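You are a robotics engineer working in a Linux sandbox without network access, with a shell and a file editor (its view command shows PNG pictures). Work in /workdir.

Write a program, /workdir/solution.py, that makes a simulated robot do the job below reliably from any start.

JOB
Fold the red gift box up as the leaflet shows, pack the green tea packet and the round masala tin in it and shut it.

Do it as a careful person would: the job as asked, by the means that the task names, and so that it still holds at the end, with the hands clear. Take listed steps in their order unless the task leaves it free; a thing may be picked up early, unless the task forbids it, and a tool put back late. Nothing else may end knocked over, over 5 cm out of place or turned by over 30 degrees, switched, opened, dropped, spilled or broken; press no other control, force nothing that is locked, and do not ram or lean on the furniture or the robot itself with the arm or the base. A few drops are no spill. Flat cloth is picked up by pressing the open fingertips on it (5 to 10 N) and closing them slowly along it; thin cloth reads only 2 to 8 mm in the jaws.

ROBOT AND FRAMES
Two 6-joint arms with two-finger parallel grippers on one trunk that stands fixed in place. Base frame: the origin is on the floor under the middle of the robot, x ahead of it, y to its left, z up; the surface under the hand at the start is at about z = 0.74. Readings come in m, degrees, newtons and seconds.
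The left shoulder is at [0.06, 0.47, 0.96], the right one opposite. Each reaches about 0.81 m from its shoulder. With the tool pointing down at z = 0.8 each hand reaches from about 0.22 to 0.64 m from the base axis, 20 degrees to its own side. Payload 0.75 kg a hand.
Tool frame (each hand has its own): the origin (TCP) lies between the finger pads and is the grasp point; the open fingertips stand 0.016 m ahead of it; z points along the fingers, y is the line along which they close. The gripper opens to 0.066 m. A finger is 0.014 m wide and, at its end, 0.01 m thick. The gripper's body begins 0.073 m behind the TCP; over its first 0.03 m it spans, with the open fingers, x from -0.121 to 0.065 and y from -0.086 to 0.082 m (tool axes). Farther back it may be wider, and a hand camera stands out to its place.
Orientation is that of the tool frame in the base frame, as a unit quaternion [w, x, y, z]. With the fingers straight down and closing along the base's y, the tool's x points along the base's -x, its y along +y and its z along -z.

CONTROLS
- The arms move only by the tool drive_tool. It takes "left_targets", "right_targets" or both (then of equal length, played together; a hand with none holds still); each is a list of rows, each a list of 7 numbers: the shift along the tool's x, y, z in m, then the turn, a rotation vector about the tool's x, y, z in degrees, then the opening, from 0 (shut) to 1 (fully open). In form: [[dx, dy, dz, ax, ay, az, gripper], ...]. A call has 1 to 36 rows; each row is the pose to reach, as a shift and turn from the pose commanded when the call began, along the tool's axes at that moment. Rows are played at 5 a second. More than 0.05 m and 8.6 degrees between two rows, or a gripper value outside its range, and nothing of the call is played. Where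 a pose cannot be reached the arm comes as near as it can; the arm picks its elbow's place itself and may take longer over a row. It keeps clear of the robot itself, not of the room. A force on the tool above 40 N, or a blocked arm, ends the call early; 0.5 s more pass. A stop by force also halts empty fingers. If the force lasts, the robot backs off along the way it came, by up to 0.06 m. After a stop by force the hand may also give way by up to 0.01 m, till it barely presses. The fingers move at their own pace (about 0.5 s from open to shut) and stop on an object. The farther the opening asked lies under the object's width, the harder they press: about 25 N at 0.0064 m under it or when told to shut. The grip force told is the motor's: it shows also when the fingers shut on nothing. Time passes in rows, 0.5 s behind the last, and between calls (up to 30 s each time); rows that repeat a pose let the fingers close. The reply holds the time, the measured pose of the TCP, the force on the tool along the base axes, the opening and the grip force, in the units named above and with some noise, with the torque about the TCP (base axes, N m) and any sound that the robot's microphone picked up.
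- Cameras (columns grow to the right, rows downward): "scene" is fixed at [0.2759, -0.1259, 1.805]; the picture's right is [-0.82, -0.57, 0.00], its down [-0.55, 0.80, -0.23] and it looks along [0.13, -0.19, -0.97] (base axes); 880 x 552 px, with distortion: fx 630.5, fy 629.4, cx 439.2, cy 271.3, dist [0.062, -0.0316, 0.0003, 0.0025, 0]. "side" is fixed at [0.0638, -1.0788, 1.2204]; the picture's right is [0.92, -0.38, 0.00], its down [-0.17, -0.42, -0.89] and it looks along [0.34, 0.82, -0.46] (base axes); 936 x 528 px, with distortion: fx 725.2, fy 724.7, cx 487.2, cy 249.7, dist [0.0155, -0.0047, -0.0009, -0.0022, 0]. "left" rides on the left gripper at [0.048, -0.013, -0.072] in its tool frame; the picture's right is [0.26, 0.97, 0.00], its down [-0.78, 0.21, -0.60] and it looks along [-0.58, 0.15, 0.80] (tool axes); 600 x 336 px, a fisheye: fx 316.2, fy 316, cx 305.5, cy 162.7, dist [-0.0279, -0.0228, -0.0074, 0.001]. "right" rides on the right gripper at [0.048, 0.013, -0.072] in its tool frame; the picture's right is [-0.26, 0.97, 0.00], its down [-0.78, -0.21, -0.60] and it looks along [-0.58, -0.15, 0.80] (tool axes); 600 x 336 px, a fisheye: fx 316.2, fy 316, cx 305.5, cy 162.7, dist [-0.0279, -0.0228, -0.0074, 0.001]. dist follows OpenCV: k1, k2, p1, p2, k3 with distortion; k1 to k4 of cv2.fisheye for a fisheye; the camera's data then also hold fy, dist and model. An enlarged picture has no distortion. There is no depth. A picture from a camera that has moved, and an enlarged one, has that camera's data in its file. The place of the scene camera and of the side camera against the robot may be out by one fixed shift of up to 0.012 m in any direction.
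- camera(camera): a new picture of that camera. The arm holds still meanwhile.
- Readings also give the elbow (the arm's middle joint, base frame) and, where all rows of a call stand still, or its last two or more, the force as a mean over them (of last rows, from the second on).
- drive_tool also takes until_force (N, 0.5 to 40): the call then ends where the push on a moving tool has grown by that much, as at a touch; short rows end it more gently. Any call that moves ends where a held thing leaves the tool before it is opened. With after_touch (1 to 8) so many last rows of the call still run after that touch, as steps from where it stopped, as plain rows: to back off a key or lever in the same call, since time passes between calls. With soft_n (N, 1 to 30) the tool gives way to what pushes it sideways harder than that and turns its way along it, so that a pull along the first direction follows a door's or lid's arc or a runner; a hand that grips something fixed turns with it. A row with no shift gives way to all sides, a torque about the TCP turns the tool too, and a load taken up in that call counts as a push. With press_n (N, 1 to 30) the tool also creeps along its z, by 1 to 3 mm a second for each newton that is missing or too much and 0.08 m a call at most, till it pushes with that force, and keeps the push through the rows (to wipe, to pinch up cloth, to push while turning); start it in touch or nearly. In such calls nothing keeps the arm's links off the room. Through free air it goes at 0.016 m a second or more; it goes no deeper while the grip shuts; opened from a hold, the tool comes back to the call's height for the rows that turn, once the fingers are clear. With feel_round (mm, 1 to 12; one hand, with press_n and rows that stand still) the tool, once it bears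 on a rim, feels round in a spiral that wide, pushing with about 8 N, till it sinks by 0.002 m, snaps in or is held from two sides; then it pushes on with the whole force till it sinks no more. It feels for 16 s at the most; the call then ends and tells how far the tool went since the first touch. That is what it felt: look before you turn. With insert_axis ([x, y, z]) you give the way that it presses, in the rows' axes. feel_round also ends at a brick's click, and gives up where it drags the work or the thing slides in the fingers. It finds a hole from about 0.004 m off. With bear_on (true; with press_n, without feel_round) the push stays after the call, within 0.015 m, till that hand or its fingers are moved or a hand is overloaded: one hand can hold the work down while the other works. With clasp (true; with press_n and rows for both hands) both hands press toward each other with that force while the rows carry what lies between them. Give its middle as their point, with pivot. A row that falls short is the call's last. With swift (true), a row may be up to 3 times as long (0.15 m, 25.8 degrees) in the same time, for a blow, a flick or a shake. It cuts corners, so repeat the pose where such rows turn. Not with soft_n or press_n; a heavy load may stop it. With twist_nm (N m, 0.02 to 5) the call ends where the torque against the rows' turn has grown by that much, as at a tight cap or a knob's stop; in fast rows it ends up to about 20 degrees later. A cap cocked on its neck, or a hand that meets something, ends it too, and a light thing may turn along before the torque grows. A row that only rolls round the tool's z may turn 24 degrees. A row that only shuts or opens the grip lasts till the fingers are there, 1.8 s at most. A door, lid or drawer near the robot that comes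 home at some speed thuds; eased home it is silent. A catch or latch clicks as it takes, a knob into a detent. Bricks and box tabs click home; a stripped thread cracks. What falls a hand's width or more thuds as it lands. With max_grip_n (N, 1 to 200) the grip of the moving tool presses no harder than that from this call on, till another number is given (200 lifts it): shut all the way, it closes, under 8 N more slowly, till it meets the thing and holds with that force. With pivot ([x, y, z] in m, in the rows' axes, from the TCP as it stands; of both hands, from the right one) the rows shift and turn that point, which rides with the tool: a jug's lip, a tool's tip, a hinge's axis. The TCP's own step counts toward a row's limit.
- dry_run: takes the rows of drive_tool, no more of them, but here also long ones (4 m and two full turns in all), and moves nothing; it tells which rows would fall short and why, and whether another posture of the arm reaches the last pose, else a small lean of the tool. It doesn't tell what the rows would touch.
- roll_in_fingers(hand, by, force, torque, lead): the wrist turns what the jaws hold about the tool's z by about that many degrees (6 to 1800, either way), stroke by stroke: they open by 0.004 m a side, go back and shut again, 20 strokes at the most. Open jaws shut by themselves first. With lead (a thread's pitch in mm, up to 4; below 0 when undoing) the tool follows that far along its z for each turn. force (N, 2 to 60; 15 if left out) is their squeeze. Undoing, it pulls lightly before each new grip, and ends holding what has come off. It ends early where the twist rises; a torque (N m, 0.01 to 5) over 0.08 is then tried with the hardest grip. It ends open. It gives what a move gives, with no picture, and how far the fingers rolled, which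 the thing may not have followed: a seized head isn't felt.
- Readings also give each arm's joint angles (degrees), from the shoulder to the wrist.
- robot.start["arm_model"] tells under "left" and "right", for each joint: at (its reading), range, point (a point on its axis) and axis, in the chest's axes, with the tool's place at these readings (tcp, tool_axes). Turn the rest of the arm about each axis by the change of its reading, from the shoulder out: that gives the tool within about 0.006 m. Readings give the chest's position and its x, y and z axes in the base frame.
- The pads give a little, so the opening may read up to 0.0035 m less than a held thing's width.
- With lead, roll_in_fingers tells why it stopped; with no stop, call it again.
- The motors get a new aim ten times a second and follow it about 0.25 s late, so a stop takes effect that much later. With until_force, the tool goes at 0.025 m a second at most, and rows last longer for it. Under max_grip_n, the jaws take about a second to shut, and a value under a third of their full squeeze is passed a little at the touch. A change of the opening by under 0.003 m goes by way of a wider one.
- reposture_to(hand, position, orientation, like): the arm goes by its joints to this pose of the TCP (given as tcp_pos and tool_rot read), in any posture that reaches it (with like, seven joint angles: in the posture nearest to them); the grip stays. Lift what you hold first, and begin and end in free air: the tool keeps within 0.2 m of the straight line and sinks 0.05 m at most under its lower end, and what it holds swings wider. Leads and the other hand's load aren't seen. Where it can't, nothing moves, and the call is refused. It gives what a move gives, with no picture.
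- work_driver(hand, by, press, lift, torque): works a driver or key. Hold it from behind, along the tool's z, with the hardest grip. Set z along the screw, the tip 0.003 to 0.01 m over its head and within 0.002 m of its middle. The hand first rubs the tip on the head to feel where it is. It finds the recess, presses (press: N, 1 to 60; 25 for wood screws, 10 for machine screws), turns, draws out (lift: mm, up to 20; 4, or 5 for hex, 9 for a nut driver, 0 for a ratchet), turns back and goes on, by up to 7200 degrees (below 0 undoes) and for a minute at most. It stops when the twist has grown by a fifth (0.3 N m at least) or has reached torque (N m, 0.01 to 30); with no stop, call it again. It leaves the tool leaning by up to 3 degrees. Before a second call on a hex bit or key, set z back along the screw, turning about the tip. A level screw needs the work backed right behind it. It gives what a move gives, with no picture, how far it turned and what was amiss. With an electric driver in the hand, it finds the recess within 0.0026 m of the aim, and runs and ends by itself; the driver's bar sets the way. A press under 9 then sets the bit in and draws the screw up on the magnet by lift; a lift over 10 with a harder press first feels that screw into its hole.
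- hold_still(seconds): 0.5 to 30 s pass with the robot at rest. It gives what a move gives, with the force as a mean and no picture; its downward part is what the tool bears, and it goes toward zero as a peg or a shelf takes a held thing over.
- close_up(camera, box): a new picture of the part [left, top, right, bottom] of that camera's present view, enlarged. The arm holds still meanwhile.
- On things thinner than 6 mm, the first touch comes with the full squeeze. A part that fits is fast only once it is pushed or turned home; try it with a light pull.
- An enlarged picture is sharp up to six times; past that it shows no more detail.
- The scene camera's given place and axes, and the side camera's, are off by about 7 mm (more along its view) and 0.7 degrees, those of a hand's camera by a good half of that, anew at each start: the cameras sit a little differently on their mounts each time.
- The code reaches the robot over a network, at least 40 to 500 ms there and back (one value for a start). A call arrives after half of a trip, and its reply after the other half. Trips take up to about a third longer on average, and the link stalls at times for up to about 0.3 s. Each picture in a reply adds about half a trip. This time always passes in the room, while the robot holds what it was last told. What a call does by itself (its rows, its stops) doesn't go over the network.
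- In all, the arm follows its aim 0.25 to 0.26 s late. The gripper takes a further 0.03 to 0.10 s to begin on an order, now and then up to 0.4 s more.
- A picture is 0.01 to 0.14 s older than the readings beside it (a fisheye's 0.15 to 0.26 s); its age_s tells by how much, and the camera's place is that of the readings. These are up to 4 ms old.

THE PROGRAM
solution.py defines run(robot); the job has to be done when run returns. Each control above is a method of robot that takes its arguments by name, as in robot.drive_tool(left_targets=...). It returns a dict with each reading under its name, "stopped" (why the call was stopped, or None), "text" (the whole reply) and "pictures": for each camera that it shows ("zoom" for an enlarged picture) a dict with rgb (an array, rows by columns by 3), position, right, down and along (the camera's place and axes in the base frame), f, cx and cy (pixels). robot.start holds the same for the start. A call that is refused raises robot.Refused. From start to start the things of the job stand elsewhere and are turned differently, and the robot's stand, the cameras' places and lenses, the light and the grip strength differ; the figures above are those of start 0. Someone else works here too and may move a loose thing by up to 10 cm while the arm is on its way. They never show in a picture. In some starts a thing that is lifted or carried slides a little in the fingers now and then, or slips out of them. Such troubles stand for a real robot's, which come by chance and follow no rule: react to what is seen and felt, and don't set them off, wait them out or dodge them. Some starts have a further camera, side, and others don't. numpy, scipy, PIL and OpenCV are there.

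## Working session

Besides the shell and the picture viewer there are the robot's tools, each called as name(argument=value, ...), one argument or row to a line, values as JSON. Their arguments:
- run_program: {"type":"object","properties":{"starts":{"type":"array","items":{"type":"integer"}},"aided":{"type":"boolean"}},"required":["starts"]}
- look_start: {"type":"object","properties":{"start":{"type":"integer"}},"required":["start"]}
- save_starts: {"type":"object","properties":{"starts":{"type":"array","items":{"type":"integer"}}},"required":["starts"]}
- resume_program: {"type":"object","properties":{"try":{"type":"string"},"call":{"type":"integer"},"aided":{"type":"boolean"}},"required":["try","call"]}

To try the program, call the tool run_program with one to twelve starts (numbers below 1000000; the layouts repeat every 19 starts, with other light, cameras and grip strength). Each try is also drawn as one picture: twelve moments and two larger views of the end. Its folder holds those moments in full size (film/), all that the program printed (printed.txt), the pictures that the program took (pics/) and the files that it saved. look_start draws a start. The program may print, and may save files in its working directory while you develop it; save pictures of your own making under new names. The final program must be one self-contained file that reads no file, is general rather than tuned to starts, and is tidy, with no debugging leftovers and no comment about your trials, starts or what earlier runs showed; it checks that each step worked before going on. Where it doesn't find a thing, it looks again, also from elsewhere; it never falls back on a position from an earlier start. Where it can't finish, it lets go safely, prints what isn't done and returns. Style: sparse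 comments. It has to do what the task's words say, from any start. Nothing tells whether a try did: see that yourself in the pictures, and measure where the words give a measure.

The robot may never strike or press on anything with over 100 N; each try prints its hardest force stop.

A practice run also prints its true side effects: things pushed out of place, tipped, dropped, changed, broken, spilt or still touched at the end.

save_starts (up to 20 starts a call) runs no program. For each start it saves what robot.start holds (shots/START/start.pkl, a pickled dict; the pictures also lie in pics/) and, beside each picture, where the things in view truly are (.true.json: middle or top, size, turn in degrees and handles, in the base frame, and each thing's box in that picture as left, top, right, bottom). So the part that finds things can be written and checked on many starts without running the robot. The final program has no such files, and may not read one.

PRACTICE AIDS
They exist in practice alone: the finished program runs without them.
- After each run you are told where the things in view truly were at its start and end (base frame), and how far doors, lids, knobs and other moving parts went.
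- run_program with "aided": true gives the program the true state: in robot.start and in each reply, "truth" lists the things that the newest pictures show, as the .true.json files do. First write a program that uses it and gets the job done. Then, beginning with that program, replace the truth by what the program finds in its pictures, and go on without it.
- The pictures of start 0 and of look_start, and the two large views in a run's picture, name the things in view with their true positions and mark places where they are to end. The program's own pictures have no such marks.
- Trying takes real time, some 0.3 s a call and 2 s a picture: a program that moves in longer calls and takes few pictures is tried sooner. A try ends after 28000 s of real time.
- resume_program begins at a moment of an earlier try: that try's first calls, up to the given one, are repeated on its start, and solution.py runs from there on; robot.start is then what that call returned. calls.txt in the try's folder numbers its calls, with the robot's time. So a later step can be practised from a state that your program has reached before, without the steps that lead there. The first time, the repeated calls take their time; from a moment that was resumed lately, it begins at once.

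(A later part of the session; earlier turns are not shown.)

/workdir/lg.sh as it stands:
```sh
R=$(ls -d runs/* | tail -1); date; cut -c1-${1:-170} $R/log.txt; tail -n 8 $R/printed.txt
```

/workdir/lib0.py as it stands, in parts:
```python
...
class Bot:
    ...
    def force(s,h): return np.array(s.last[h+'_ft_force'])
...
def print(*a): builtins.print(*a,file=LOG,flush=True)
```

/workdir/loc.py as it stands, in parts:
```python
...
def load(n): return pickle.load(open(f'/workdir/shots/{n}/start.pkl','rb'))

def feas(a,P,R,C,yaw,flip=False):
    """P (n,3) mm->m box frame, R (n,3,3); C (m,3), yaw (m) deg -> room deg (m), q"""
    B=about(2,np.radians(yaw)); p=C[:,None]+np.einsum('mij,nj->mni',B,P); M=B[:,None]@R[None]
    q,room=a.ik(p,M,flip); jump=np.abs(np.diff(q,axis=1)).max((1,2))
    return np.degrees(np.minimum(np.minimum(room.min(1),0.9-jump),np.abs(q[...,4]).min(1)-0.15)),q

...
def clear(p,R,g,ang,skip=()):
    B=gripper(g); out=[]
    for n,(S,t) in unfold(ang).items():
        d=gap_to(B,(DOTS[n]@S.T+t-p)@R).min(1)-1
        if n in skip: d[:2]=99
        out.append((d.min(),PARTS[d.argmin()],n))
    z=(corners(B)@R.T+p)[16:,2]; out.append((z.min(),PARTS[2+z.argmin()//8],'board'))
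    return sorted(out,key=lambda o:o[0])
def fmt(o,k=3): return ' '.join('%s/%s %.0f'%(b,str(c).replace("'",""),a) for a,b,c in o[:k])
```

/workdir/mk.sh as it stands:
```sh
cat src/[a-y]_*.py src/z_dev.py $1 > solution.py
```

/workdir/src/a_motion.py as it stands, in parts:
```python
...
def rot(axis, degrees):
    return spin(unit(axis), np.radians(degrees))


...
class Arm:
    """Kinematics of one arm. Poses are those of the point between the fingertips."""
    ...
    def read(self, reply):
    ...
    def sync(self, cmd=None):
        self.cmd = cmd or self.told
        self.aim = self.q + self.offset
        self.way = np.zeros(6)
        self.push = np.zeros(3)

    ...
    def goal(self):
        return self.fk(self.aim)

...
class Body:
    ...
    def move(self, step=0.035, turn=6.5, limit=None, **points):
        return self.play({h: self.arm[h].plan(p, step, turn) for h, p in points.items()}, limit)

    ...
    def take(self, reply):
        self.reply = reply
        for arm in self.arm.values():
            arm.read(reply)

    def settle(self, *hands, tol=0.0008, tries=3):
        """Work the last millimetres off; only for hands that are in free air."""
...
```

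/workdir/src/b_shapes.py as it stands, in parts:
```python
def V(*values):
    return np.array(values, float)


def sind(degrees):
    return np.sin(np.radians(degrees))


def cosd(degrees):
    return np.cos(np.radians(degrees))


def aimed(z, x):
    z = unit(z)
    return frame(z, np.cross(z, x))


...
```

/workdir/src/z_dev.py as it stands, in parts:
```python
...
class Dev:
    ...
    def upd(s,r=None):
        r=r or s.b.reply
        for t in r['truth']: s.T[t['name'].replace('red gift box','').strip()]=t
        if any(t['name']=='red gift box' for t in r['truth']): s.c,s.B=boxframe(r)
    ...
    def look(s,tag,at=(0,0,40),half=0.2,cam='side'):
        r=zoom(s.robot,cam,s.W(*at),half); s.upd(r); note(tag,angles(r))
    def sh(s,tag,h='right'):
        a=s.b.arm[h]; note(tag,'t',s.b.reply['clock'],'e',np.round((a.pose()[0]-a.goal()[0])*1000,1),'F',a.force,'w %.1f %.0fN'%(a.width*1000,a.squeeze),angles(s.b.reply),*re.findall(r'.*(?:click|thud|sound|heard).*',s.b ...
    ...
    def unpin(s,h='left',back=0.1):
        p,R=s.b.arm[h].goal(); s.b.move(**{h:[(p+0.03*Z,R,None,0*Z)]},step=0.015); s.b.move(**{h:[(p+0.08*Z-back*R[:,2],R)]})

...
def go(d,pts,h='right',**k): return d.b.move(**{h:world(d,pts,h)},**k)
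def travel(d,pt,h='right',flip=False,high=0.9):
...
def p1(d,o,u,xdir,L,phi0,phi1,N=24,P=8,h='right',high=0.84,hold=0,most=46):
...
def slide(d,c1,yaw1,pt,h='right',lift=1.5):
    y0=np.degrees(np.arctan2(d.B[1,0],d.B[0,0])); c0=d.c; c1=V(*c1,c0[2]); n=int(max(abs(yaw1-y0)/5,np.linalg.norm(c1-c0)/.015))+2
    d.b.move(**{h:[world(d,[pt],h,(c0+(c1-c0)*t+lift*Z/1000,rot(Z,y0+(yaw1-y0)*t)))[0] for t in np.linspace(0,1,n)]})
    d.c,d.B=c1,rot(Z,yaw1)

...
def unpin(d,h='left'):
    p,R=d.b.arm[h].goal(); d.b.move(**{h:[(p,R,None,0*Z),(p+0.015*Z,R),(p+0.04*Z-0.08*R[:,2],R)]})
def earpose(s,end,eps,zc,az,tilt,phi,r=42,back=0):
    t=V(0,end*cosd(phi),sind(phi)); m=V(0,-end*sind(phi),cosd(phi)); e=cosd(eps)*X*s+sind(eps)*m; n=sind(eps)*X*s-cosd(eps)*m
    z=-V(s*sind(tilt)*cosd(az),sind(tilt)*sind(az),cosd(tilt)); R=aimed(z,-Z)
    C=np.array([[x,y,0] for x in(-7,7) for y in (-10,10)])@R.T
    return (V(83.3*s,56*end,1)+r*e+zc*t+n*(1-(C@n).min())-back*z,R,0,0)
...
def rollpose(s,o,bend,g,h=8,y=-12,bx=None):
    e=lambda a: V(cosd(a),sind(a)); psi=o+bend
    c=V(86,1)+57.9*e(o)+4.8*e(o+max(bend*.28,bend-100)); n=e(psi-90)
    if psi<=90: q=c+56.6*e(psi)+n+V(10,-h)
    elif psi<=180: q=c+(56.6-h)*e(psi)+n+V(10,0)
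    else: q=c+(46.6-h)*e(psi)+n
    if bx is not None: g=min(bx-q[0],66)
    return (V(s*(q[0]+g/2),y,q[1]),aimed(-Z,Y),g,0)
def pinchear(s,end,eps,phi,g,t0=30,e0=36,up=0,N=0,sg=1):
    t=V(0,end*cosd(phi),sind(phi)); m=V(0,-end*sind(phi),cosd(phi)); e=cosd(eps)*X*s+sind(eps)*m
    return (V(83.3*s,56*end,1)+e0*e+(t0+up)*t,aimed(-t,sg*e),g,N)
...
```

```bash
cd /workdir && sh lg.sh 220
```

```text
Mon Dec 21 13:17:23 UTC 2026
0 bw=83 fw=83 lbe=-4 lfe=-5 rbe=90 rfe=90 riw=110 row=90 rwt=70 box [0.361, -0.145, 0.747] yaw -103.0 tilt 0
[ 84.4141 -10.3253  21.1115]
up t 357.3 e [-1.2  0.6  1.1] F [-0.9 -0.1 -4.9] w 10.8 0N bw=83 fw=83 lbe=-4 lfe=-5 low=4 rbe=90 rfe=90 riw=108 row=90 rwt=67 box [0.361, -0.144, 0.753] yaw -103.0 tilt 4
shut 5 t 359.6 e [-0.6  0.7 -0.9] F [-0.1  2.7  0.9] w 6.8 7N fw=83 lbe=-4 lfe=-5 rbe=90 rfe=90 riw=110 row=90 rwt=69 box [0.36, -0.144, 0.75] yaw -103.0 tilt 1
down 27 t 361.3 e [-1.4  0.  -1.8] F [0.2 2.2 9.3] w 6.3 5N bw=83 fw=83 lbe=-4 lfe=-5 rbe=90 rfe=90 riw=110 row=90 rwt=70 box [0.36, -0.144, 0.747] yaw -103.0 tilt 0
down 22 t 363.0 e [-1.4 -0.1 -1. ] F [1.1 1.9 9.8] w 6.3 6N bw=83 fw=83 lbe=-4 lfe=-5 rbe=90 rfe=90 riw=106 row=90 rwt=75 box [0.36, -0.144, 0.747] yaw -103.0 tilt 0
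down 17 t 364.7 e [-1.2 -0.1 -1.6] F [-1.1  1.5 10.1] w 6.4 6N bw=83 fw=83 lbe=-4 lfe=-5 rbe=90 rfe=90 riw=102 row=90 rwt=78 box [0.36, -0.144, 0.747] yaw -103.0 tilt 0
held t 367.4 e [-1.2 -0.2 -1.8] F [0.8 1.5 9.4] w 6.3 6N bw=83 fw=83 lbe=-4 lfe=-5 rbe=90 rfe=90 riw=102 row=90 rwt=78 box [0.36, -0.144, 0.747] yaw -103.0 tilt 0
open 12 t 368.9 e [-2.2 -0.6 -2.7] F [-2.6 -4.2 -0.2] w 11.6 1N bw=83 fw=83 lbe=-4 lfe=-5 rbe=90 rfe=90 riw=103 row=90 rwt=76 box [0.359, -0.144, 0.747] yaw -103.0 tilt 0
up t 370.0 e [-1.4  0.8 -0.8] F [-0.5 -0.7 -3.4] w 11.5 0N bw=83 fw=83 lbe=-4 lfe=-5 rbe=90 rfe=90 riw=103 row=90 rwt=76 box [0.359, -0.144, 0.75] yaw -103.0 tilt 2
shut 12 t 372.6 e [0.4 0.2 0.1] F [1.8 2.1 0.9] w 6.0 19N fw=84 lbe=-4 lfe=-5 rbe=90 rfe=90 riw=104 row=90 rwt=77 box [0.36, -0.144, 0.747] yaw -103.0 tilt 0
down 27 t 374.4 e [ 0.9 -0.4  4.4] F [-0.8 -0.1 31. ] w 6.1 20N fw=84 lbe=-4 lfe=-5 rbe=90 rfe=90 riw=93 row=90 rwt=88 box [0.36, -0.144, 0.747] yaw -103.0 tilt 0 heard: click, click
oint angles: [41.9, 22.1, 0.0, 116.3, -1.0, 42.1, -123.0]
right_elbow: [0.1851, -0.3587, 1.2143]
right joints allow a turn about the tool's z of: [290.0, -50.0]
chest position: [-0.0004, 0.0001, 0.9601]
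chest axes: [[1.0, 0.0, 0.0004], [0.0, 1.0, -0.0002], [-0.0004, 0.0002, 1.0]]
heard: click, click
down 22 t 376.1 e [ 1.2 -0.6  5.1] F [-1.5 -0.7 31.9] w 6.6 20N fw=84 lbe=-4 lfe=-5 rbe=89 rfe=89 riw=93 row=90 rwt=88 box [0.36, -0.144, 0.747] yaw -103.0 tilt 0
down 17 t 377.8 e [ 1.6 -0.6  5.1] F [-1.2 -2.3 31.8] w 6.6 20N bw=84 fw=84 lbe=-4 lfe=-5 rbe=89 rfe=89 riw=93 row=90 rwt=88 box [0.36, -0.144, 0.747] yaw -103.0 tilt 0
held t 380.5 e [ 1.3 -0.7  3.4] F [-0.5  0.2 31. ] w 6.2 20N bw=84 fw=84 lbe=-4 lfe=-5 rbe=89 rfe=89 riw=93 row=90 rwt=88 box [0.36, -0.144, 0.747] yaw -103.0 tilt 0
open 12 t 382.0 e [-2.3 -1.5 -2.9] F [-1.4 -1.6 -1. ] w 11.9 0N bw=84 fw=84 lbe=-4 lfe=-5 rbe=89 rfe=89 riw=94 row=90 rwt=85 box [0.358, -0.145, 0.747] yaw -104.0 tilt 0
up t 383.1 e [-1.2  0.3  1.3] F [ 0.9 -1.  -4.3] w 11.9 0N fw=84 lbe=-4 lfe=-5 rbe=89 rfe=89 riw=94 row=90 rwt=85 box [0.358, -0.145, 0.749] yaw -104.0 tilt 1
1 fw=84 lbe=-4 lfe=-5 rbe=89 rfe=89 riw=94 row=90 rwt=85 box [0.358, -0.144, 0.749] yaw -104.0 tilt 1
```

```bash
cd /workdir; cat loc.py; echo; cat t6.py; echo; cat vis.py; cat runs/042_start16/calls.txt | tail -24 | tr '\n' ';'
```

```text
import pickle,sys
exec(open('/workdir/src/a_motion.py').read())
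exec(open('/workdir/src/b_shapes.py').read())
np.set_printoptions(precision=3,suppress=True,linewidth=200)
def load(n): return pickle.load(open(f'/workdir/shots/{n}/start.pkl','rb'))

def feas(a,P,R,C,yaw,flip=False):
    """P (n,3) mm->m box frame, R (n,3,3); C (m,3), yaw (m) deg -> room deg (m), q"""
    B=about(2,np.radians(yaw)); p=C[:,None]+np.einsum('mij,nj->mni',B,P); M=B[:,None]@R[None]
    q,room=a.ik(p,M,flip); jump=np.abs(np.diff(q,axis=1)).max((1,2))
    return np.degrees(np.minimum(np.minimum(room.min(1),0.9-jump),np.abs(q[...,4]).min(1)-0.15)),q

PARTS=['tip','tip','fing','fing','rail','cam','bulk','wrist']
def clear(p,R,g,ang,skip=()):
    B=gripper(g); out=[]
    for n,(S,t) in unfold(ang).items():
        d=gap_to(B,(DOTS[n]@S.T+t-p)@R).min(1)-1
        if n in skip: d[:2]=99
        out.append((d.min(),PARTS[d.argmin()],n))
    z=(corners(B)@R.T+p)[16:,2]; out.append((z.min(),PARTS[2+z.argmin()//8],'board'))
    return sorted(out,key=lambda o:o[0])
def fmt(o,k=3): return ' '.join('%s/%s %.0f'%(b,str(c).replace("'",""),a) for a,b,c in o[:k])

exec(open('loc.py').read())
s=load(16); a=Arm(s,'right')
H=V(83.3,56,1)
def hold(phi,eps,gam):
    t=V(0,cosd(phi),sind(phi)); m=V(0,-sind(phi),cosd(phi)); e=cosd(eps)*X+sind(eps)*m
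    z=-(cosd(gam)*e+sind(gam)*t)
    return H+33*t+28*e,aimed(z,-t)
c=V(.339,-.153,.746);B=rot(Z,-106)
for gam in (30,45):
  for phi,eps in ((134,-18),(143,-18),(143,-28),(148,-28),(148,-38),(152,-40)):
    p,R=hold(phi,eps,gam); q,room=a.ik(c+B@p/1000,B@R,True)
    ang={'front':82,'back':phi,('back ear',1):eps,'lid':4}
    print(gam,phi,eps,'room %.0f'%np.degrees(room),np.degrees(q).round(),fmt(clear(p,R,2,ang,[('back ear',1)]),4))
def front(x,r,phi,lam,sg=1):
    t=V(0,-cosd(phi),sind(phi)); z=-V(0,-cosd(lam),sind(lam))
    return V(x,-56,1)+r*t,aimed(z,sg*X)
for r,phi,lam in ((35,136,136),(35,143,143),(42,143,143),(42,146,146),(42,150,140)):
    p,R=front(40,r,phi,lam); q,room=a.ik(c+B@p/1000,B@R,False)
    print(r,phi,lam,'room %.0f'%np.degrees(room),np.degrees(q).round(),fmt(clear(p,R,2,{'front':phi},['front']),4))

import numpy as np, cv2
from scipy.spatial.transform import Rotation as Rot
from scipy.ndimage import map_coordinates
HALF=[(0,-103.5),(5,-105),(8.7,-108.5),(10,-113.5),(83.3,-113.5),(83.3,-112),(111,-110.5),(135.2,-96),(135.2,-62),(132,-58),(100,-58),None,(100,-56),(143.9,-56),(143.9,-53.5),(205.3,-50.5),(205.3,-42),None,(205.3,-20),(205.3,20),None,(205.3,42),
 (205.3,50.5),(143.9,53.5),(143.9,56),(100,56),None,(100,58),(132,58),(135.2,62),(135.2,96),(111,110.5),(86,112),None,(86,117),(95,121.5),(102,127),(116.7,143.5),(127.5,162),(127.5,200.5),(79,219),None,(73.5,226),(73.5,255),(72,263),(67.5,270),(60,274.3),(52,275.5),(0,275.5)]
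def outline(step=3,half=None):
    half=half or HALF; P=[];N=[]
    for a,b in zip(half,half[1:]):
        if a is None or b is None: continue
        a=np.array(a,float); b=np.array(b,float); L=np.linalg.norm(b-a)
        if L<4 or (56<=abs(a[1])<=58 and a[1]==b[1] and max(a[0],b[0])>99 and min(a[0],b[0])<=100): continue
        n=max(1,int(L/step))
        for t in (np.arange(n)+.5)/n: P.append(a+(b-a)*t); N.append([(b-a)[1]/L,-(b-a)[0]/L])
    P=np.array(P);N=np.array(N); P=np.r_[P,P*[-1,1]]; N=np.r_[N,N*[-1,1]]
    return np.c_[P,np.zeros(len(P))]/1000,np.c_[N,np.zeros(len(P))]
def cam_pose(c): return np.array(c['position'],float),Rot.from_matrix(np.c_[c['right'],c['down'],c['along']]).as_matrix()
def project(c,Q):
    x,y,z=Q[...,0],Q[...,1],Q[...,2]; m=c.get('model'); d=c.get('dist')
    if m=='fisheye':
        r=np.hypot(x,y)+1e-12; t=np.minimum(np.arctan2(r,z),1.25); t2=t*t
        k=t*(1+t2*(d[0]+t2*(d[1]+t2*(d[2]+t2*d[3]))))/r*np.where(t<1.25,1,9); a,b=x*k,y*k
    else:
        z=np.maximum(z,1e-3); a,b=x/z,y/z
        if d is not None:
            r=np.minimum(a*a+b*b,1.2); k=1+r*(d[0]+r*(d[1]+r*d[4])); a,b=a*k+2*d[2]*a*b+d[3]*(r+2*a*a),b*k+d[2]*(r+2*b*b)+2*d[3]*a*b
    return np.stack([c['cx']+c['f']*a,c['cy']+c.get('fy',c['f'])*b],-1)
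def redness(rgb):
    f=cv2.GaussianBlur(rgb.astype(np.float32),(0,0),0.7)
    return (f[...,0]-f[...,1])/(f[...,0]+15),f
def fit_flat(c,P,N,pose=None,ranges=(45,30,20,12,7,4,3,3),dbg=None):
    """P,N: outline in base frame. returns camera pose"""
    p,R=pose or cam_pose(c); red,f=redness(c['rgb']); H,W=red.shape
    val=f.max(-1); rg=f[...,0]-f[...,1]
    isred=((red>0.36)&(np.abs(f[...,1]-f[...,2])<0.14*f[...,0])&(val>45)).astype(np.float32)
    grey=((red<0.2)&(val>0.3*np.percentile(val,90))).astype(np.float32)
    for rng in ranges:
        def uv(d): return project(c,(P-p-d[:3])@(Rot.from_rotvec(d[3:]).as_matrix()@R))
        u=uv(np.zeros(6)); n=project(c,(P+N*0.001-p)@R)-u; t=project(c,(P+np.cross([0,0,1],N)*0.001-p)@R)-u
        m=np.c_[t[:,1],-t[:,0]]; m/=np.linalg.norm(m,axis=1)[:,None]+1e-9; sc=(m*n).sum(1); m*=np.sign(sc)[:,None]; sc=np.abs(sc)
        s=np.arange(-rng,rng+.1,.5); G=u[:,None]+m[:,None]*s[None,:,None]
        S=lambda im,o: map_coordinates(im,[G[...,1]+m[:,1:]*o,G[...,0]+m[:,:1]*o],order=1,cval=0)
        out=(2+3*sc)[:,None]
        sc_=(S(rg,-.8)-S(rg,.8))*S(isred,-2.5)*S(isred,-4)*S(grey,out)*S(grey,out+2)
        sc_=sc_*np.exp(-.5*(s/(rng*.8))**2)
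        k=sc_.argmax(1); ok=(sc_.max(1)>6)&(k>0)&(k<len(s)-1); e=s[k]
        J=np.stack([((uv(np.eye(6)[i]*1e-4)-u)*m).sum(1)/1e-4 for i in range(6)],1)
        d=np.zeros(6); pr=np.diag([1/0.02**2]*3+[1/0.15**2]*3)
        for it in range(8):
            r=e-J@d; w=ok/(1+(r/max(rng*.25,.6))**2)**2*(4/max(rng,4))**2
            A=J.T@(J*w[:,None])+pr; d=np.linalg.solve(A,J.T@(w*e))
        p=p+d[:3]; R=Rot.from_rotvec(d[3:]).as_matrix()@R
    r=e-J@d; good=ok&(np.abs(r)<1.5)
    if dbg is not None:
        im=cv2.resize(c['rgb'][...,::-1],None,fx=2,fy=2)
        for q,g in zip(project(c,(P-p)@R),good):
            if abs(q).max()<2000: cv2.circle(im,tuple((q*2+.5).astype(int)),1,(0,255,0) if g else (255,0,0),-1)
        dbg.append(im)
    return p,R,dict(n=good.sum(),rms=np.sqrt(np.mean(r[good]**2)) if good.any() else 9,cov=np.linalg.inv(A),res=np.where(good,r/sc,np.nan))
196 348.4 s drive_tool;197 349.9 s drive_tool;198 352.6 s hold_still;199 352.8 s close_up;200 354.4 s reposture_to;201 355.7 s drive_tool;202 355.9 s camera;203 356.2 s close_up;204 357.3 s drive_tool;205 359.6 s drive_tool;206 361.3 s drive_tool;207 363.0 s drive_tool;208 364.7 s drive_tool;209 367.4 s hold_still;210 368.9 s drive_tool;211 370.0 s drive_tool;212 372.6 s drive_tool;213 374.4 s drive_tool;214 376.1 s drive_tool;215 377.8 s drive_tool;216 380.5 s hold_still;217 382.0 s drive_tool;218 383.1 s drive_tool;219 383.3 s close_up;
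```

```bash
cd /workdir && for f in e14.py e15.py e25.py an2.py; do echo "#### $f"; cat $f; done
```

```text
#### e14.py
def run(robot):
    d=Dev(robot); b=d.b; a=d.r; n='front wall'
    d.look('0')
    for phi1 in (48,78):
        p1(d,V(40,-56,2),-Y,X,57.5,d.ang(n),phi1,N=24 if d.ang(n)<4 else 14)
    e0=d.ang(n); d.look('up',(40,-60,20),.15)
    def ent(g,back):
        p,R,_,_=front(40,57.5,e0,g,lam=62); return (p+(20-back)*R[:,2]+(g/2-6)*np.cross(X,R[:,2]),R,g,0)
    travel(d,ent(44,60),high=.84); go(d,[ent(44,0)],step=.012); d.sh('entry')
    p0=ent(44,0)[0]; p1_,R,_,_=front(40,38,62,0)
    go(d,[(p0+(p1_-p0)*t,R,44*(1-t),1) for t in (.15,.3,.5,.7,.85,1,1,1)]); d.sh('shut')
    go(d,[front(40,38,90,0,1)],turn=5); d.sh('90')
    slide(d,(.335,-.15),-105,front(40,38,90,0)); d.sh('slid')
    go(d,[front(40,38,f,0,2) for f in range(90,137,5)]+[front(40,38,136,0,2)]*2); d.sh('136')
    b.take(robot.hold_still(seconds=5))
    go(d,[front(40,38,f,0,1) for f in range(130,84,-5)]+[front(40,38,84,g,0) for g in (10,25,40,40)]+[front(40,80,84,40,0)]); d.sh('free'); d.look('end')
#### e15.py
def run(robot):
    d=Dev(robot); b=d.b; a=d.r; n='front wall'
    e0=d.ang(n)
    def ent(g,back,off):
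        p,R,_,_=front(40,46,e0,g,lam=62); return (p+(11-back)*R[:,2]+off*np.cross(X,R[:,2]),R,g,0)
    travel(d,ent(36,45,6),high=.84); go(d,[ent(36,0,6)],step=.012); d.sh('entry')
    go(d,[ent(24,0,0),ent(12,0,0),ent(0,0,0),ent(0,0,0),ent(0,0,0)]); d.sh('shut')
    go(d,[front(40,35,62,0,2)],step=.004); d.sh('62')
    go(d,[front(40,35,f,0,1) for f in (70,80,90)],turn=5); d.sh('90')
    slide(d,(.335,-.15),-105,front(40,35,90,0)); d.sh('slid')
    go(d,[front(40,35,f,0,2) for f in range(90,137,5)]+[front(40,35,136,0,2)]*2); d.sh('136')
    b.take(robot.hold_still(seconds=5))
    go(d,[front(40,35,f,0,1) for f in range(130,84,-5)]+[front(40,35,84,g,0) for g in (10,25,40,40)]+[front(40,80,84,40,0)]); d.sh('free'); d.look('end')
#### e25.py
def run(robot):
    d=Dev(robot,('right',)); b=d.b; a=d.r
    d.look('0',(0,-20,20),.3)
    F=lambda f,g=0,N=3,lam=None,r=35: front(40,r,f,g,N,lam=lam,off=max(g/2-1,0))
    for top in (143,147,151):
        g=2+22*sind(top-139)+1.5
        go(d,[F(f,0,2) for f in range(int(d.ang('front wall')),137,5)]+[F(137,g)]+[F(top,g,4,139)]*3,step=.003); d.sh(top)
        b.take(robot.hold_still(seconds=5)); d.sh('held')
        go(d,[F(137,g,1)]+[F(f,0,1) for f in range(132,84,-5)]); d.sh('back')
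        go(d,[front(40,35,86,g,0) for g in (10,25,30,30,30)]); d.sh('free'); d.look('rest',(0,-20,20),.3)
        go(d,[front(40,35,86,g,0) for g in (15,0,0,0)]); d.upd()
#### an2.py
import pickle
from lib0 import *; from vis import *; from kin import *
from scipy.optimize import least_squares
out=pickle.load(open('fits.pkl','rb'))
def grav(ch,q):
    p,R,P,A=ch.fk(q)
    ms=[(1,0.8,(P[1]+P[2])/2),(2,0.32,(P[2]+P[3])/2),(3,0.41,P[4]*.6+P[3]*.4),(4,0.12,(P[4]+P[5])/2),(5,0.75,p-R@[0.01,0,0.11])]
    return np.array([sum(A[j]@np.cross(x-P[j],[0,0,-9.81*m]) for k,m,x in ms if k>=j) for j in range(6)])
for run,D0 in out.items():
  st=pickle.load(open('shots/%s/start.pkl'%run.split('start')[1],'rb'))
  for h in ('right','left'):
    ch=Chain(st,h); D=[d for d in D0 if d['h']==h and d['fit'][2]['n']>100 and 'touch' not in d['tag']]
    for d in D:
        d['q']=np.radians(d['rd'][h+'_joint angles'])[JOINTS]; d['tau']=grav(ch,d['q'])
        d['tp']=np.array(d['rd'][h+'_tcp_pos']); d['TR']=quat(d['rd'][h+'_tool_rot'])
    print(run,h,'fk err',max(np.linalg.norm(ch.fk(d['q'])[0]-d['tp']) for d in D))
    def res(x,mode,show=False):
        r=[]
        for d in D:
            dq=x[:6]+(x[12:18]*d['tau']+x[18:24]*np.tanh(d['tau']/0.03) if mode else 0)
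            p,R,_,_=ch.fk(d['q']+dq); p1,R1,_,_=ch.fk(d['q']); p=p-p1+d['tp']; R=R@R1.T@d['TR']
            c0,C0=cam_pose(d['pic']); cl=d['TR'].T@(c0-d['tp'])+x[6:9]; Cl=Rot.from_rotvec(x[9:12]).as_matrix()@d['TR'].T@C0
            c=p+R@cl; C=R@Cl; pf,Rf,i=d['fit']
            dR=Rf@C.T; tip=p+R@[0,0,.016]
            r.append(np.r_[(pf+dR@(tip-c)-tip-np.r_[x[24:26],0])*1000,np.degrees(rv(dR))*4])
        if show: return np.array(r)
        return np.r_[np.ravel(r),x[:6]/0.05,x[6:9]/0.003,x[9:12]/0.007,x[12:18]/0.02,x[18:24]/0.02,x[24:26]/0.0007]
    for mode in (0,1):
        s=least_squares(res,np.zeros(26),args=(mode,)); x=s.x; r=res(x,mode,True)
        print(' rms mm',np.round(r[:,:3].std(0),1),'deg',np.round(r[:,3:].std(0)/4,2),'off',np.round(np.degrees(x[:6]),1),'mount',np.round(x[6:9]*1000,1),np.round(np.degrees(x[9:12]),1))
        if mode: print('   flex deg/Nm',np.round(np.degrees(x[12:18]),2),'lash',np.round(np.degrees(x[18:24]),2))
```

```bash
cd /workdir && cat > t7.py <<'E'
exec(open('loc.py').read())
src=open('src/z_dev.py').read()
import re as _r
for n in ('earpose','rollpose','pinchear'):
    exec(_r.search(r'def %s\(.*?(?=\ndef )'%n,src,_r.S).group(0))
s=load(16); a=Arm(s,'right')
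def chk(name,pts,C,yaws):
    P=np.array([p[0] for p in pts])/1000; R=np.array([p[1] for p in pts])
    for flip in (False,True):
        room,q=feas(a,P,R,np.tile(C,(len(yaws),1)),yaws,flip)
        print('%-14s'%name,int(flip),' '.join('%3d'%r if r>0 else '  .' for r in room))
yaws=np.arange(0,140,8.)
for C in (V(.38,-.15,.746),V(.42,-.22,.746)):
  print(C); print(' '*16,' '.join('%3d'%y for y in yaws))
  for sd in (-1,):
    chk('back ear',[earpose(sd,1,e,17,-15,54,83) for e in range(-18,150,15)],C,yaws)
    for sg in (1,-1): chk('front ear %d'%sg,[pinchear(sd,-1,e,85,0,sg=sg) for e in range(-5,155,15)],C,yaws)
    chk('roll',[rollpose(sd,o,b,50) for o,b in ((0,9),(48,39),(84,88),(90,180))],C,yaws)
    for xd in (Y,-Y):
        chk('p1 %d'%xd[1],[(V(175*sd,0,2),rot(np.cross(sd*X,Z),l)@aimed(-Z,xd)) for l in (0,12,24)],C,yaws)
ang={'front':85,'back':84,('outer',1):90,('rim',1):90,('inner',1):90,('back ear',1):90,('front ear',1):90}
for sg in (1,-1):
  for e in (-5,30,60,90,120,150):
    p,R,_,_=pinchear(-1,-1,e,85,0,sg=sg); print(sg,e,fmt(clear(p,R,2,{**ang,('front ear',-1):e,('back ear',-1):85},[('front ear',-1)])))
E
python3 t7.py
```

```text
[ 0.38  -0.15   0.746]
                   0   8  16  24  32  40  48  56  64  72  80  88  96 104 112 120 128 136
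back ear       0  14   6   .   .   .   .   .   .   .   .   1   8  14  18  21  18  12   6
back ear       1  31  34  32  26  22  19  18  19  22  27  34  33  30  26  22  18  10   1
front ear 1    0   .   .   8  18  27  30  32  34  35  35  35  34  32  30  27  24  21  18
front ear 1    1   .   0   0   .   .   .   .   .   .   .   .   .   .   .   .   .   .   .
front ear -1   0  23  21   9   .   .   .   .   .   .   .   .   .   .   .   .   .   .   .
front ear -1   1   .   .   0   1   1   0   0   0   .   .   .   .   .   .   .   .   .   .
roll           0   8  19  16  13  12  11  11  12  14  17  20  24  28  32  34  29  25  19
roll           1   .   .   .   .   .   .   .   .   .   .   .   .   .   .   .   .   .   .
p1 1           0  18  24  22  20  19  18  18  18  20  21  23  26  28  31  32  31  29  26
p1 1           1   .   .   .   .   .   .   .   .   .   .   .   .   .   .   .   .   .   .
p1 -1          0  26  24  22  20  19  18  18  18  20  21  23  20  11   2   .   .   .   .
p1 -1          1   .   .   .   .   .   .   .   .   .   .   .   .   .   .   .   .   .   .
[ 0.42  -0.22   0.746]
                   0   8  16  24  32  40  48  56  64  72  80  88  96 104 112 120 128 136
back ear       0   2   .   .   .   .   .   .   .   .   1   8  13  17  19  18  13   7   .
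back ear       1  34  28  22  18  16  16  18  21  27  34  33  30  26  22  17   9   1   .
front ear 1    0   1  11  21  27  29  31  34  35  35  35  35  34  31  29  26  23  20  17
front ear 1    1   0   1   .   .   .   .   .   .   .   .   .   .   .   .   .   .   .   .
front ear -1   0  17   5   .   .   .   .   .   .   .   .   .   .   .   .   .   .   .   .
front ear -1   1   0   1   1   1   1   0   0   .   .   .   .   .   .   .   .   .   .   .
roll           0  16  14  11  10   9  10  11  14  17  20  24  27  32  34  30  25  20  15
roll           1   .   .   .   .   .   .   .   .   .   .   .   .   .   .   .   .   .   .
p1 1           0  22  20  18  17  16  16  17  18  20  22  25  27  30  32  32  31  27  24
p1 1           1   .   .   .   .   .   .   .   .   .   .   .   .   .   .   .   .   .   .
p1 -1          0  22  20  18  17  16  16  17  18  20  22  17   7   .   .   .   .   .   .
p1 -1          1   .   .   .   .   .   .   .   .   .   .   .   .   .   .   .   .   .   .
1 -5 fing/(front ear, -1) 6 fing/front 17 tip/(outer, -1) 29
1 30 fing/(front ear, -1) 6 fing/front 17 tip/(outer, -1) 30
1 60 fing/(front ear, -1) 6 fing/front 17 tip/(back ear, -1) 24
1 90 fing/(front ear, -1) 6 fing/front 17 tip/(back ear, -1) 23
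1 120 fing/front 5 fing/(front ear, -1) 6 fing/(back ear, -1) 26
1 150 fing/front 3 fing/(front ear, -1) 6 tip/base 29
-1 -5 fing/(front ear, -1) 6 fing/front 20 tip/(outer, -1) 29
-1 30 fing/(front ear, -1) 6 fing/front 20 tip/(outer, -1) 30
-1 60 bulk/(wing, -1) 4 fing/(front ear, -1) 6 fing/front 20
-1 90 bulk/lid -18 bulk/(wing, -1) -17 bulk/tuck -12
-1 120 bulk/lid -5 bulk/tuck -4 fing/(front ear, -1) 6
-1 150 fing/front 3 fing/(front ear, -1) 6 tip/base 29
```

```bash
cd /workdir && cat >> src/z_dev.py <<'E'
def rimpin(d,s,N=12,tilt=52,y=-5,g=44):
    z=V(-s*sind(tilt),0,-cosd(tilt)); R=aimed(z,-Z); p=V(s*87,y,60)+8*z+7*V(-s*cosd(tilt),0,sind(tilt))
    travel(d,(p-30*z+15*Z,R,g,0),'left',high=.9); go(d,[(p+8*Z,R)],'left'); d.b.settle('left',tol=.0015)
    go(d,[(p,R,g,0),(p,R,g,N/2),(p,R,g,N),(p,R,g,N)],'left',step=.004); d.sh('pinned','left'); d.upd()
E
cat > e33.py <<'E'
def run(robot):
    d=Dev(robot,('right',)); b=d.b; a=d.r; s=-1
    d.look('0',(0,0,40),.3)
    R=aimed(-Z,Y); go(d,[(V(83.6,-12,28),R,16,0)]+[(V(83.6,-12,28),R,g,0) for g in (8,0,0,0,0)],limit=15); d.sh('shut')
    d.l.sync(); unpin(d); p,L=d.l.goal(); b.move(left=[(p+V(0,.12,.08),L)])
    slide(d,(.385,-.15),-278,(V(83.6,-12,28),R,0,0),lift=3); d.sh('turned')
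    go(d,[(V(83.6,-12,28),R,g,0) for g in (0,12,24,24)]+[(V(83.6,-12,80),R,24,0)],limit=200); d.look('1',(0,0,60),.3,cam='scene')
    P=lambda eps,zc,r=42,back=0: earpose(s,1,eps,zc,-15,54,84,r=r,back=back)
    travel(d,P(-18,20,back=45),flip=True,high=1.0)
    rimpin(d,1)
    b.settle('right',tol=.002); go(d,[P(-18,16)],step=.02); d.sh('behind')
    go(d,[P(e,z,r) for e,z,r in ((0,17,40),(20,17,40),(38,18,40),(55,18,40),(72,19,40),(90,19,40),(115,18,41),(137,16,43),(146,15,44))],step=.008); d.sh(146)
    b.take(robot.hold_still(seconds=5)); d.sh('held'); d.look('',(0,0,40),.3)
    go(d,[P(e,z) for e,z in ((120,14),(100,12),(85,11),(60,11))],step=.008)
    go(d,[P(60,11,back=70)],step=.015); d.sh('free')
    F=lambda eps,g,phi=85,**k: pinchear(s,-1,eps,phi,g,e0=38,**k)
    travel(d,F(-4,30,86,up=40)); d.sh('over'); b.settle('right',tol=.002); go(d,[F(-4,30,86)],step=.015); d.sh('around')
    go(d,[F(-4,g,86) for g in (15,0,0,0)]); d.sh('shut')
    for e in (50,100,148): go(d,[F(x,0) for x in (e-32,e-16,e)]); d.sh(e)
    b.take(robot.hold_still(seconds=5)); d.sh('held')
    go(d,[F(130,0),F(110,0),F(95,0,86),F(88,0,88),F(88,0,88)]); d.sh('88')
    go(d,[F(88,g,88) for g in (8,16,24,24)]+[F(88,24,88,up=40)]); d.sh('free'); d.look('ears',(0,0,40),.3)
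    n='left inner wall'
    for k in range(3):
        p1(d,V(s*148.7,0,2),s*X,Y,56.6,d.ang(n)+d.ang('left wall top'),32 if d.ang(n)<4 else 50,N=24 if d.ang(n)<4 else 14,high=.7,hold=4,most=24)
        if d.ang(n)>7: break
    P=lambda o,bend,g=50,**k: rollpose(s,o,bend,g,h=7,**k)
    p,R,g,_=P(0,9); p[2]=3
    travel(d,(p+V(s*10,0,40),R,g,0),high=.8); go(d,[(p+V(s*10,0,8),R,g,0)]); b.settle('right'); go(d,[(p+V(s*8,0,0),R,g,0),(p,R,g,0)],step=.003); d.look('at edge',(0,0,40),.3)
    go(d,[(p+V(-3*s,0,0),R,g,0),(p+V(-5*s,0,4),R,g,0),P(10,28),P(20,33),P(32,36),P(48,39)],step=.004); d.sh('48 39')
    for o,be,bx in ((62,42,None),(73,48,None),(79,60,None),(82,75,None),(84,88,None),(86,98,None),(86,110,None),(87,122,None),(88,135,95),(89,150,90),(90,165,88)):
        ok=go(d,[P(o,be,bx=bx)],step=.004); d.sh('%d %d'%(o,be))
        if a.force[2]>25: break
    Q=lambda z,g,N=0: (V(s*(83.6-max(g-7,0)/2),-12,z),R,g,N)
    go(d,[Q(30,12),Q(32,7)]+[Q(32,0)]*5,limit=12); d.sh('shut')
    for N in (5,10,15,20,25,30):
        go(d,[Q(30,0,N)]*2,step=.002); d.sh('down %d'%N)
        if 'click' in b.reply['text']: break
    go(d,[Q(31,0,0)]+[(V(s*83.6,-12,31),R,g,0) for g in (12,24,24)]+[(V(s*83.6,-12,80),R,24,0)],limit=200); d.look('end',(0,0,40),.3)
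E
sh mk.sh e33.py
```

```text
(no output)
```

resume_program(
  try="042_start16",
  call=217,
  aided=true,
)

```text
start 16: the program ran to its end; ended at 579 s after 114 calls; force stops 0; side effects: tea mailer right roll is still touched; tea mailer right inner is still touched; picture: runs/043_start16/film.png
truly, at the start (base frame, m): red gift box middle [0.384, -0.132, 0.747], turned -90.0 degrees; green tea packet middle [0.448, 0.246, 0.754], turned 20.0 degrees; red gift box inside top [0.388, -0.132, 0.748], turned -90.0 degrees; round masala tin middle [0.346, 0.259, 0.754], turned 31.0 degrees; red gift box front wall middle [0.299, -0.132, 0.747], turned to 0.0 degrees (shut 90.0, open 0.0); red gift box right front ear middle [0.301, -0.24, 0.747], turned to -0.0 degrees (shut 90.0, open 0.0); red gift box left front ear middle [0.301, -0.024, 0.747], turned to -0.0 degrees (shut 90.0, open 0.0); red gift box left inner wall middle [0.384, 0.045, 0.747], turned to -0.0 degrees (shut 90.0, open 0.0); red gift box right outer wall middle [0.384, -0.247, 0.747], turned to 0.0 degrees (shut 90.0, open 0.0); red gift box left outer wall middle [0.384, -0.017, 0.747], turned to 0.0 degrees (shut 90.0, open 0.0); grey work board middle [0.457, -0.132, 0.743], turned -90.0 degrees; red gift box back wall middle [0.469, -0.132, 0.747], turned to -0.0 degrees (shut 90.0, open 0.0); red gift box left wall top middle [0.384, 0.014, 0.747], turned to -0.0 degrees (shut 90.0, open 0.0); red gift box right wall top middle [0.384, -0.278, 0.747], turned to -0.0 degrees (shut 90.0, open 0.0); red gift box right back ear middle [0.467, -0.24, 0.747], turned to 0.0 degrees (shut 90.0, open 0.0); red gift box left back ear middle [0.467, -0.024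, 0.747], turned to 0.0 degrees (shut 90.0, open 0.0)
truly, at the end (base frame, m): red gift box middle [0.392, -0.133, 0.747], turned 86.0 degrees; green tea packet middle [0.448, 0.246, 0.754], turned 19.0 degrees; red gift box inside top [0.388, -0.132, 0.748], turned 86.0 degrees; round masala tin middle [0.346, 0.259, 0.754], turned 31.0 degrees; red gift box right wall top middle [0.398, -0.049, 0.805], turned to 85.7 degrees (shut 90.0, open 0.0); red gift box right inner wall middle [0.397, -0.052, 0.777], turned to 93.6 degrees (shut 90.0, open 0.0); red gift box right outer wall middle [0.398, -0.047, 0.776], turned to 89.6 degrees (shut 90.0, open 0.0); red gift box right front ear middle [0.428, -0.051, 0.774], turned to 89.5 degrees (shut 90.0, open 0.0); red gift box right back ear middle [0.363, -0.047, 0.777], turned to 89.5 degrees (shut 90.0, open 0.0); red gift box left front ear middle [0.418, -0.221, 0.775], turned to 82.3 degrees (shut 90.0, open 0.0); red gift box left back ear middle [0.353, -0.215, 0.778], turned to 87.8 degrees (shut 90.0, open 0.0); red gift box left lid wing middle [0.318, -0.227, 0.862], turned to 0.6 degrees (shut 90.0, open 0.0); red gift box front wall middle [0.448, -0.136, 0.776], turned to 91.3 degrees (shut 90.0, open 0.0); red gift box right lid wing middle [0.33, -0.029, 0.861], turned to -1.3 degrees (shut 90.0, open 0.0); red gift box left outer wall middle [0.385, -0.247, 0.748], turned to 0.1 degrees (shut 90.0, open 0.0); red gift box back wall middle [0.333, -0.129, 0.776], turned to 83.9 degrees (shut 90.0, open 0.0)
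truly, parts that move: red gift box front wall turns from 90 (shut) to 0 (open) degrees: 0 at the start, 0 to 91.3 on the way, 91.3 at the end; red gift box right front ear turns from 90 (shut) to 0 (open) degrees: -0 at the start, -0 to 89.5 on the way, 89.5 at the end; red gift box left front ear turns from 90 (shut) to 0 (open) degrees: -0 at the start, -5.7 to 147.8 on the way, 82.3 at the end; red gift box left inner wall turns from 90 (shut) to 0 (open) degrees: -0 at the start, -1.2 to 14.9 on the way, 0.3 at the end; red gift box right outer wall turns from 90 (shut) to 0 (open) degrees: 0 at the start, 0 to 89.8 on the way, 89.6 at the end; red gift box left outer wall turns from 90 (shut) to 0 (open) degrees: 0 at the start, -1.4 to 3.7 on the way, 0.1 at the end; red gift box back wall turns from 90 (shut) to 0 (open) degrees: -0 at the start, -0 to 83.9 on the way, 83.9 at the end; red gift box left wall top turns from 90 (shut) to 0 (open) degrees: -0 at the start, -0 to 12.5 on the way, 0.1 at the end
```

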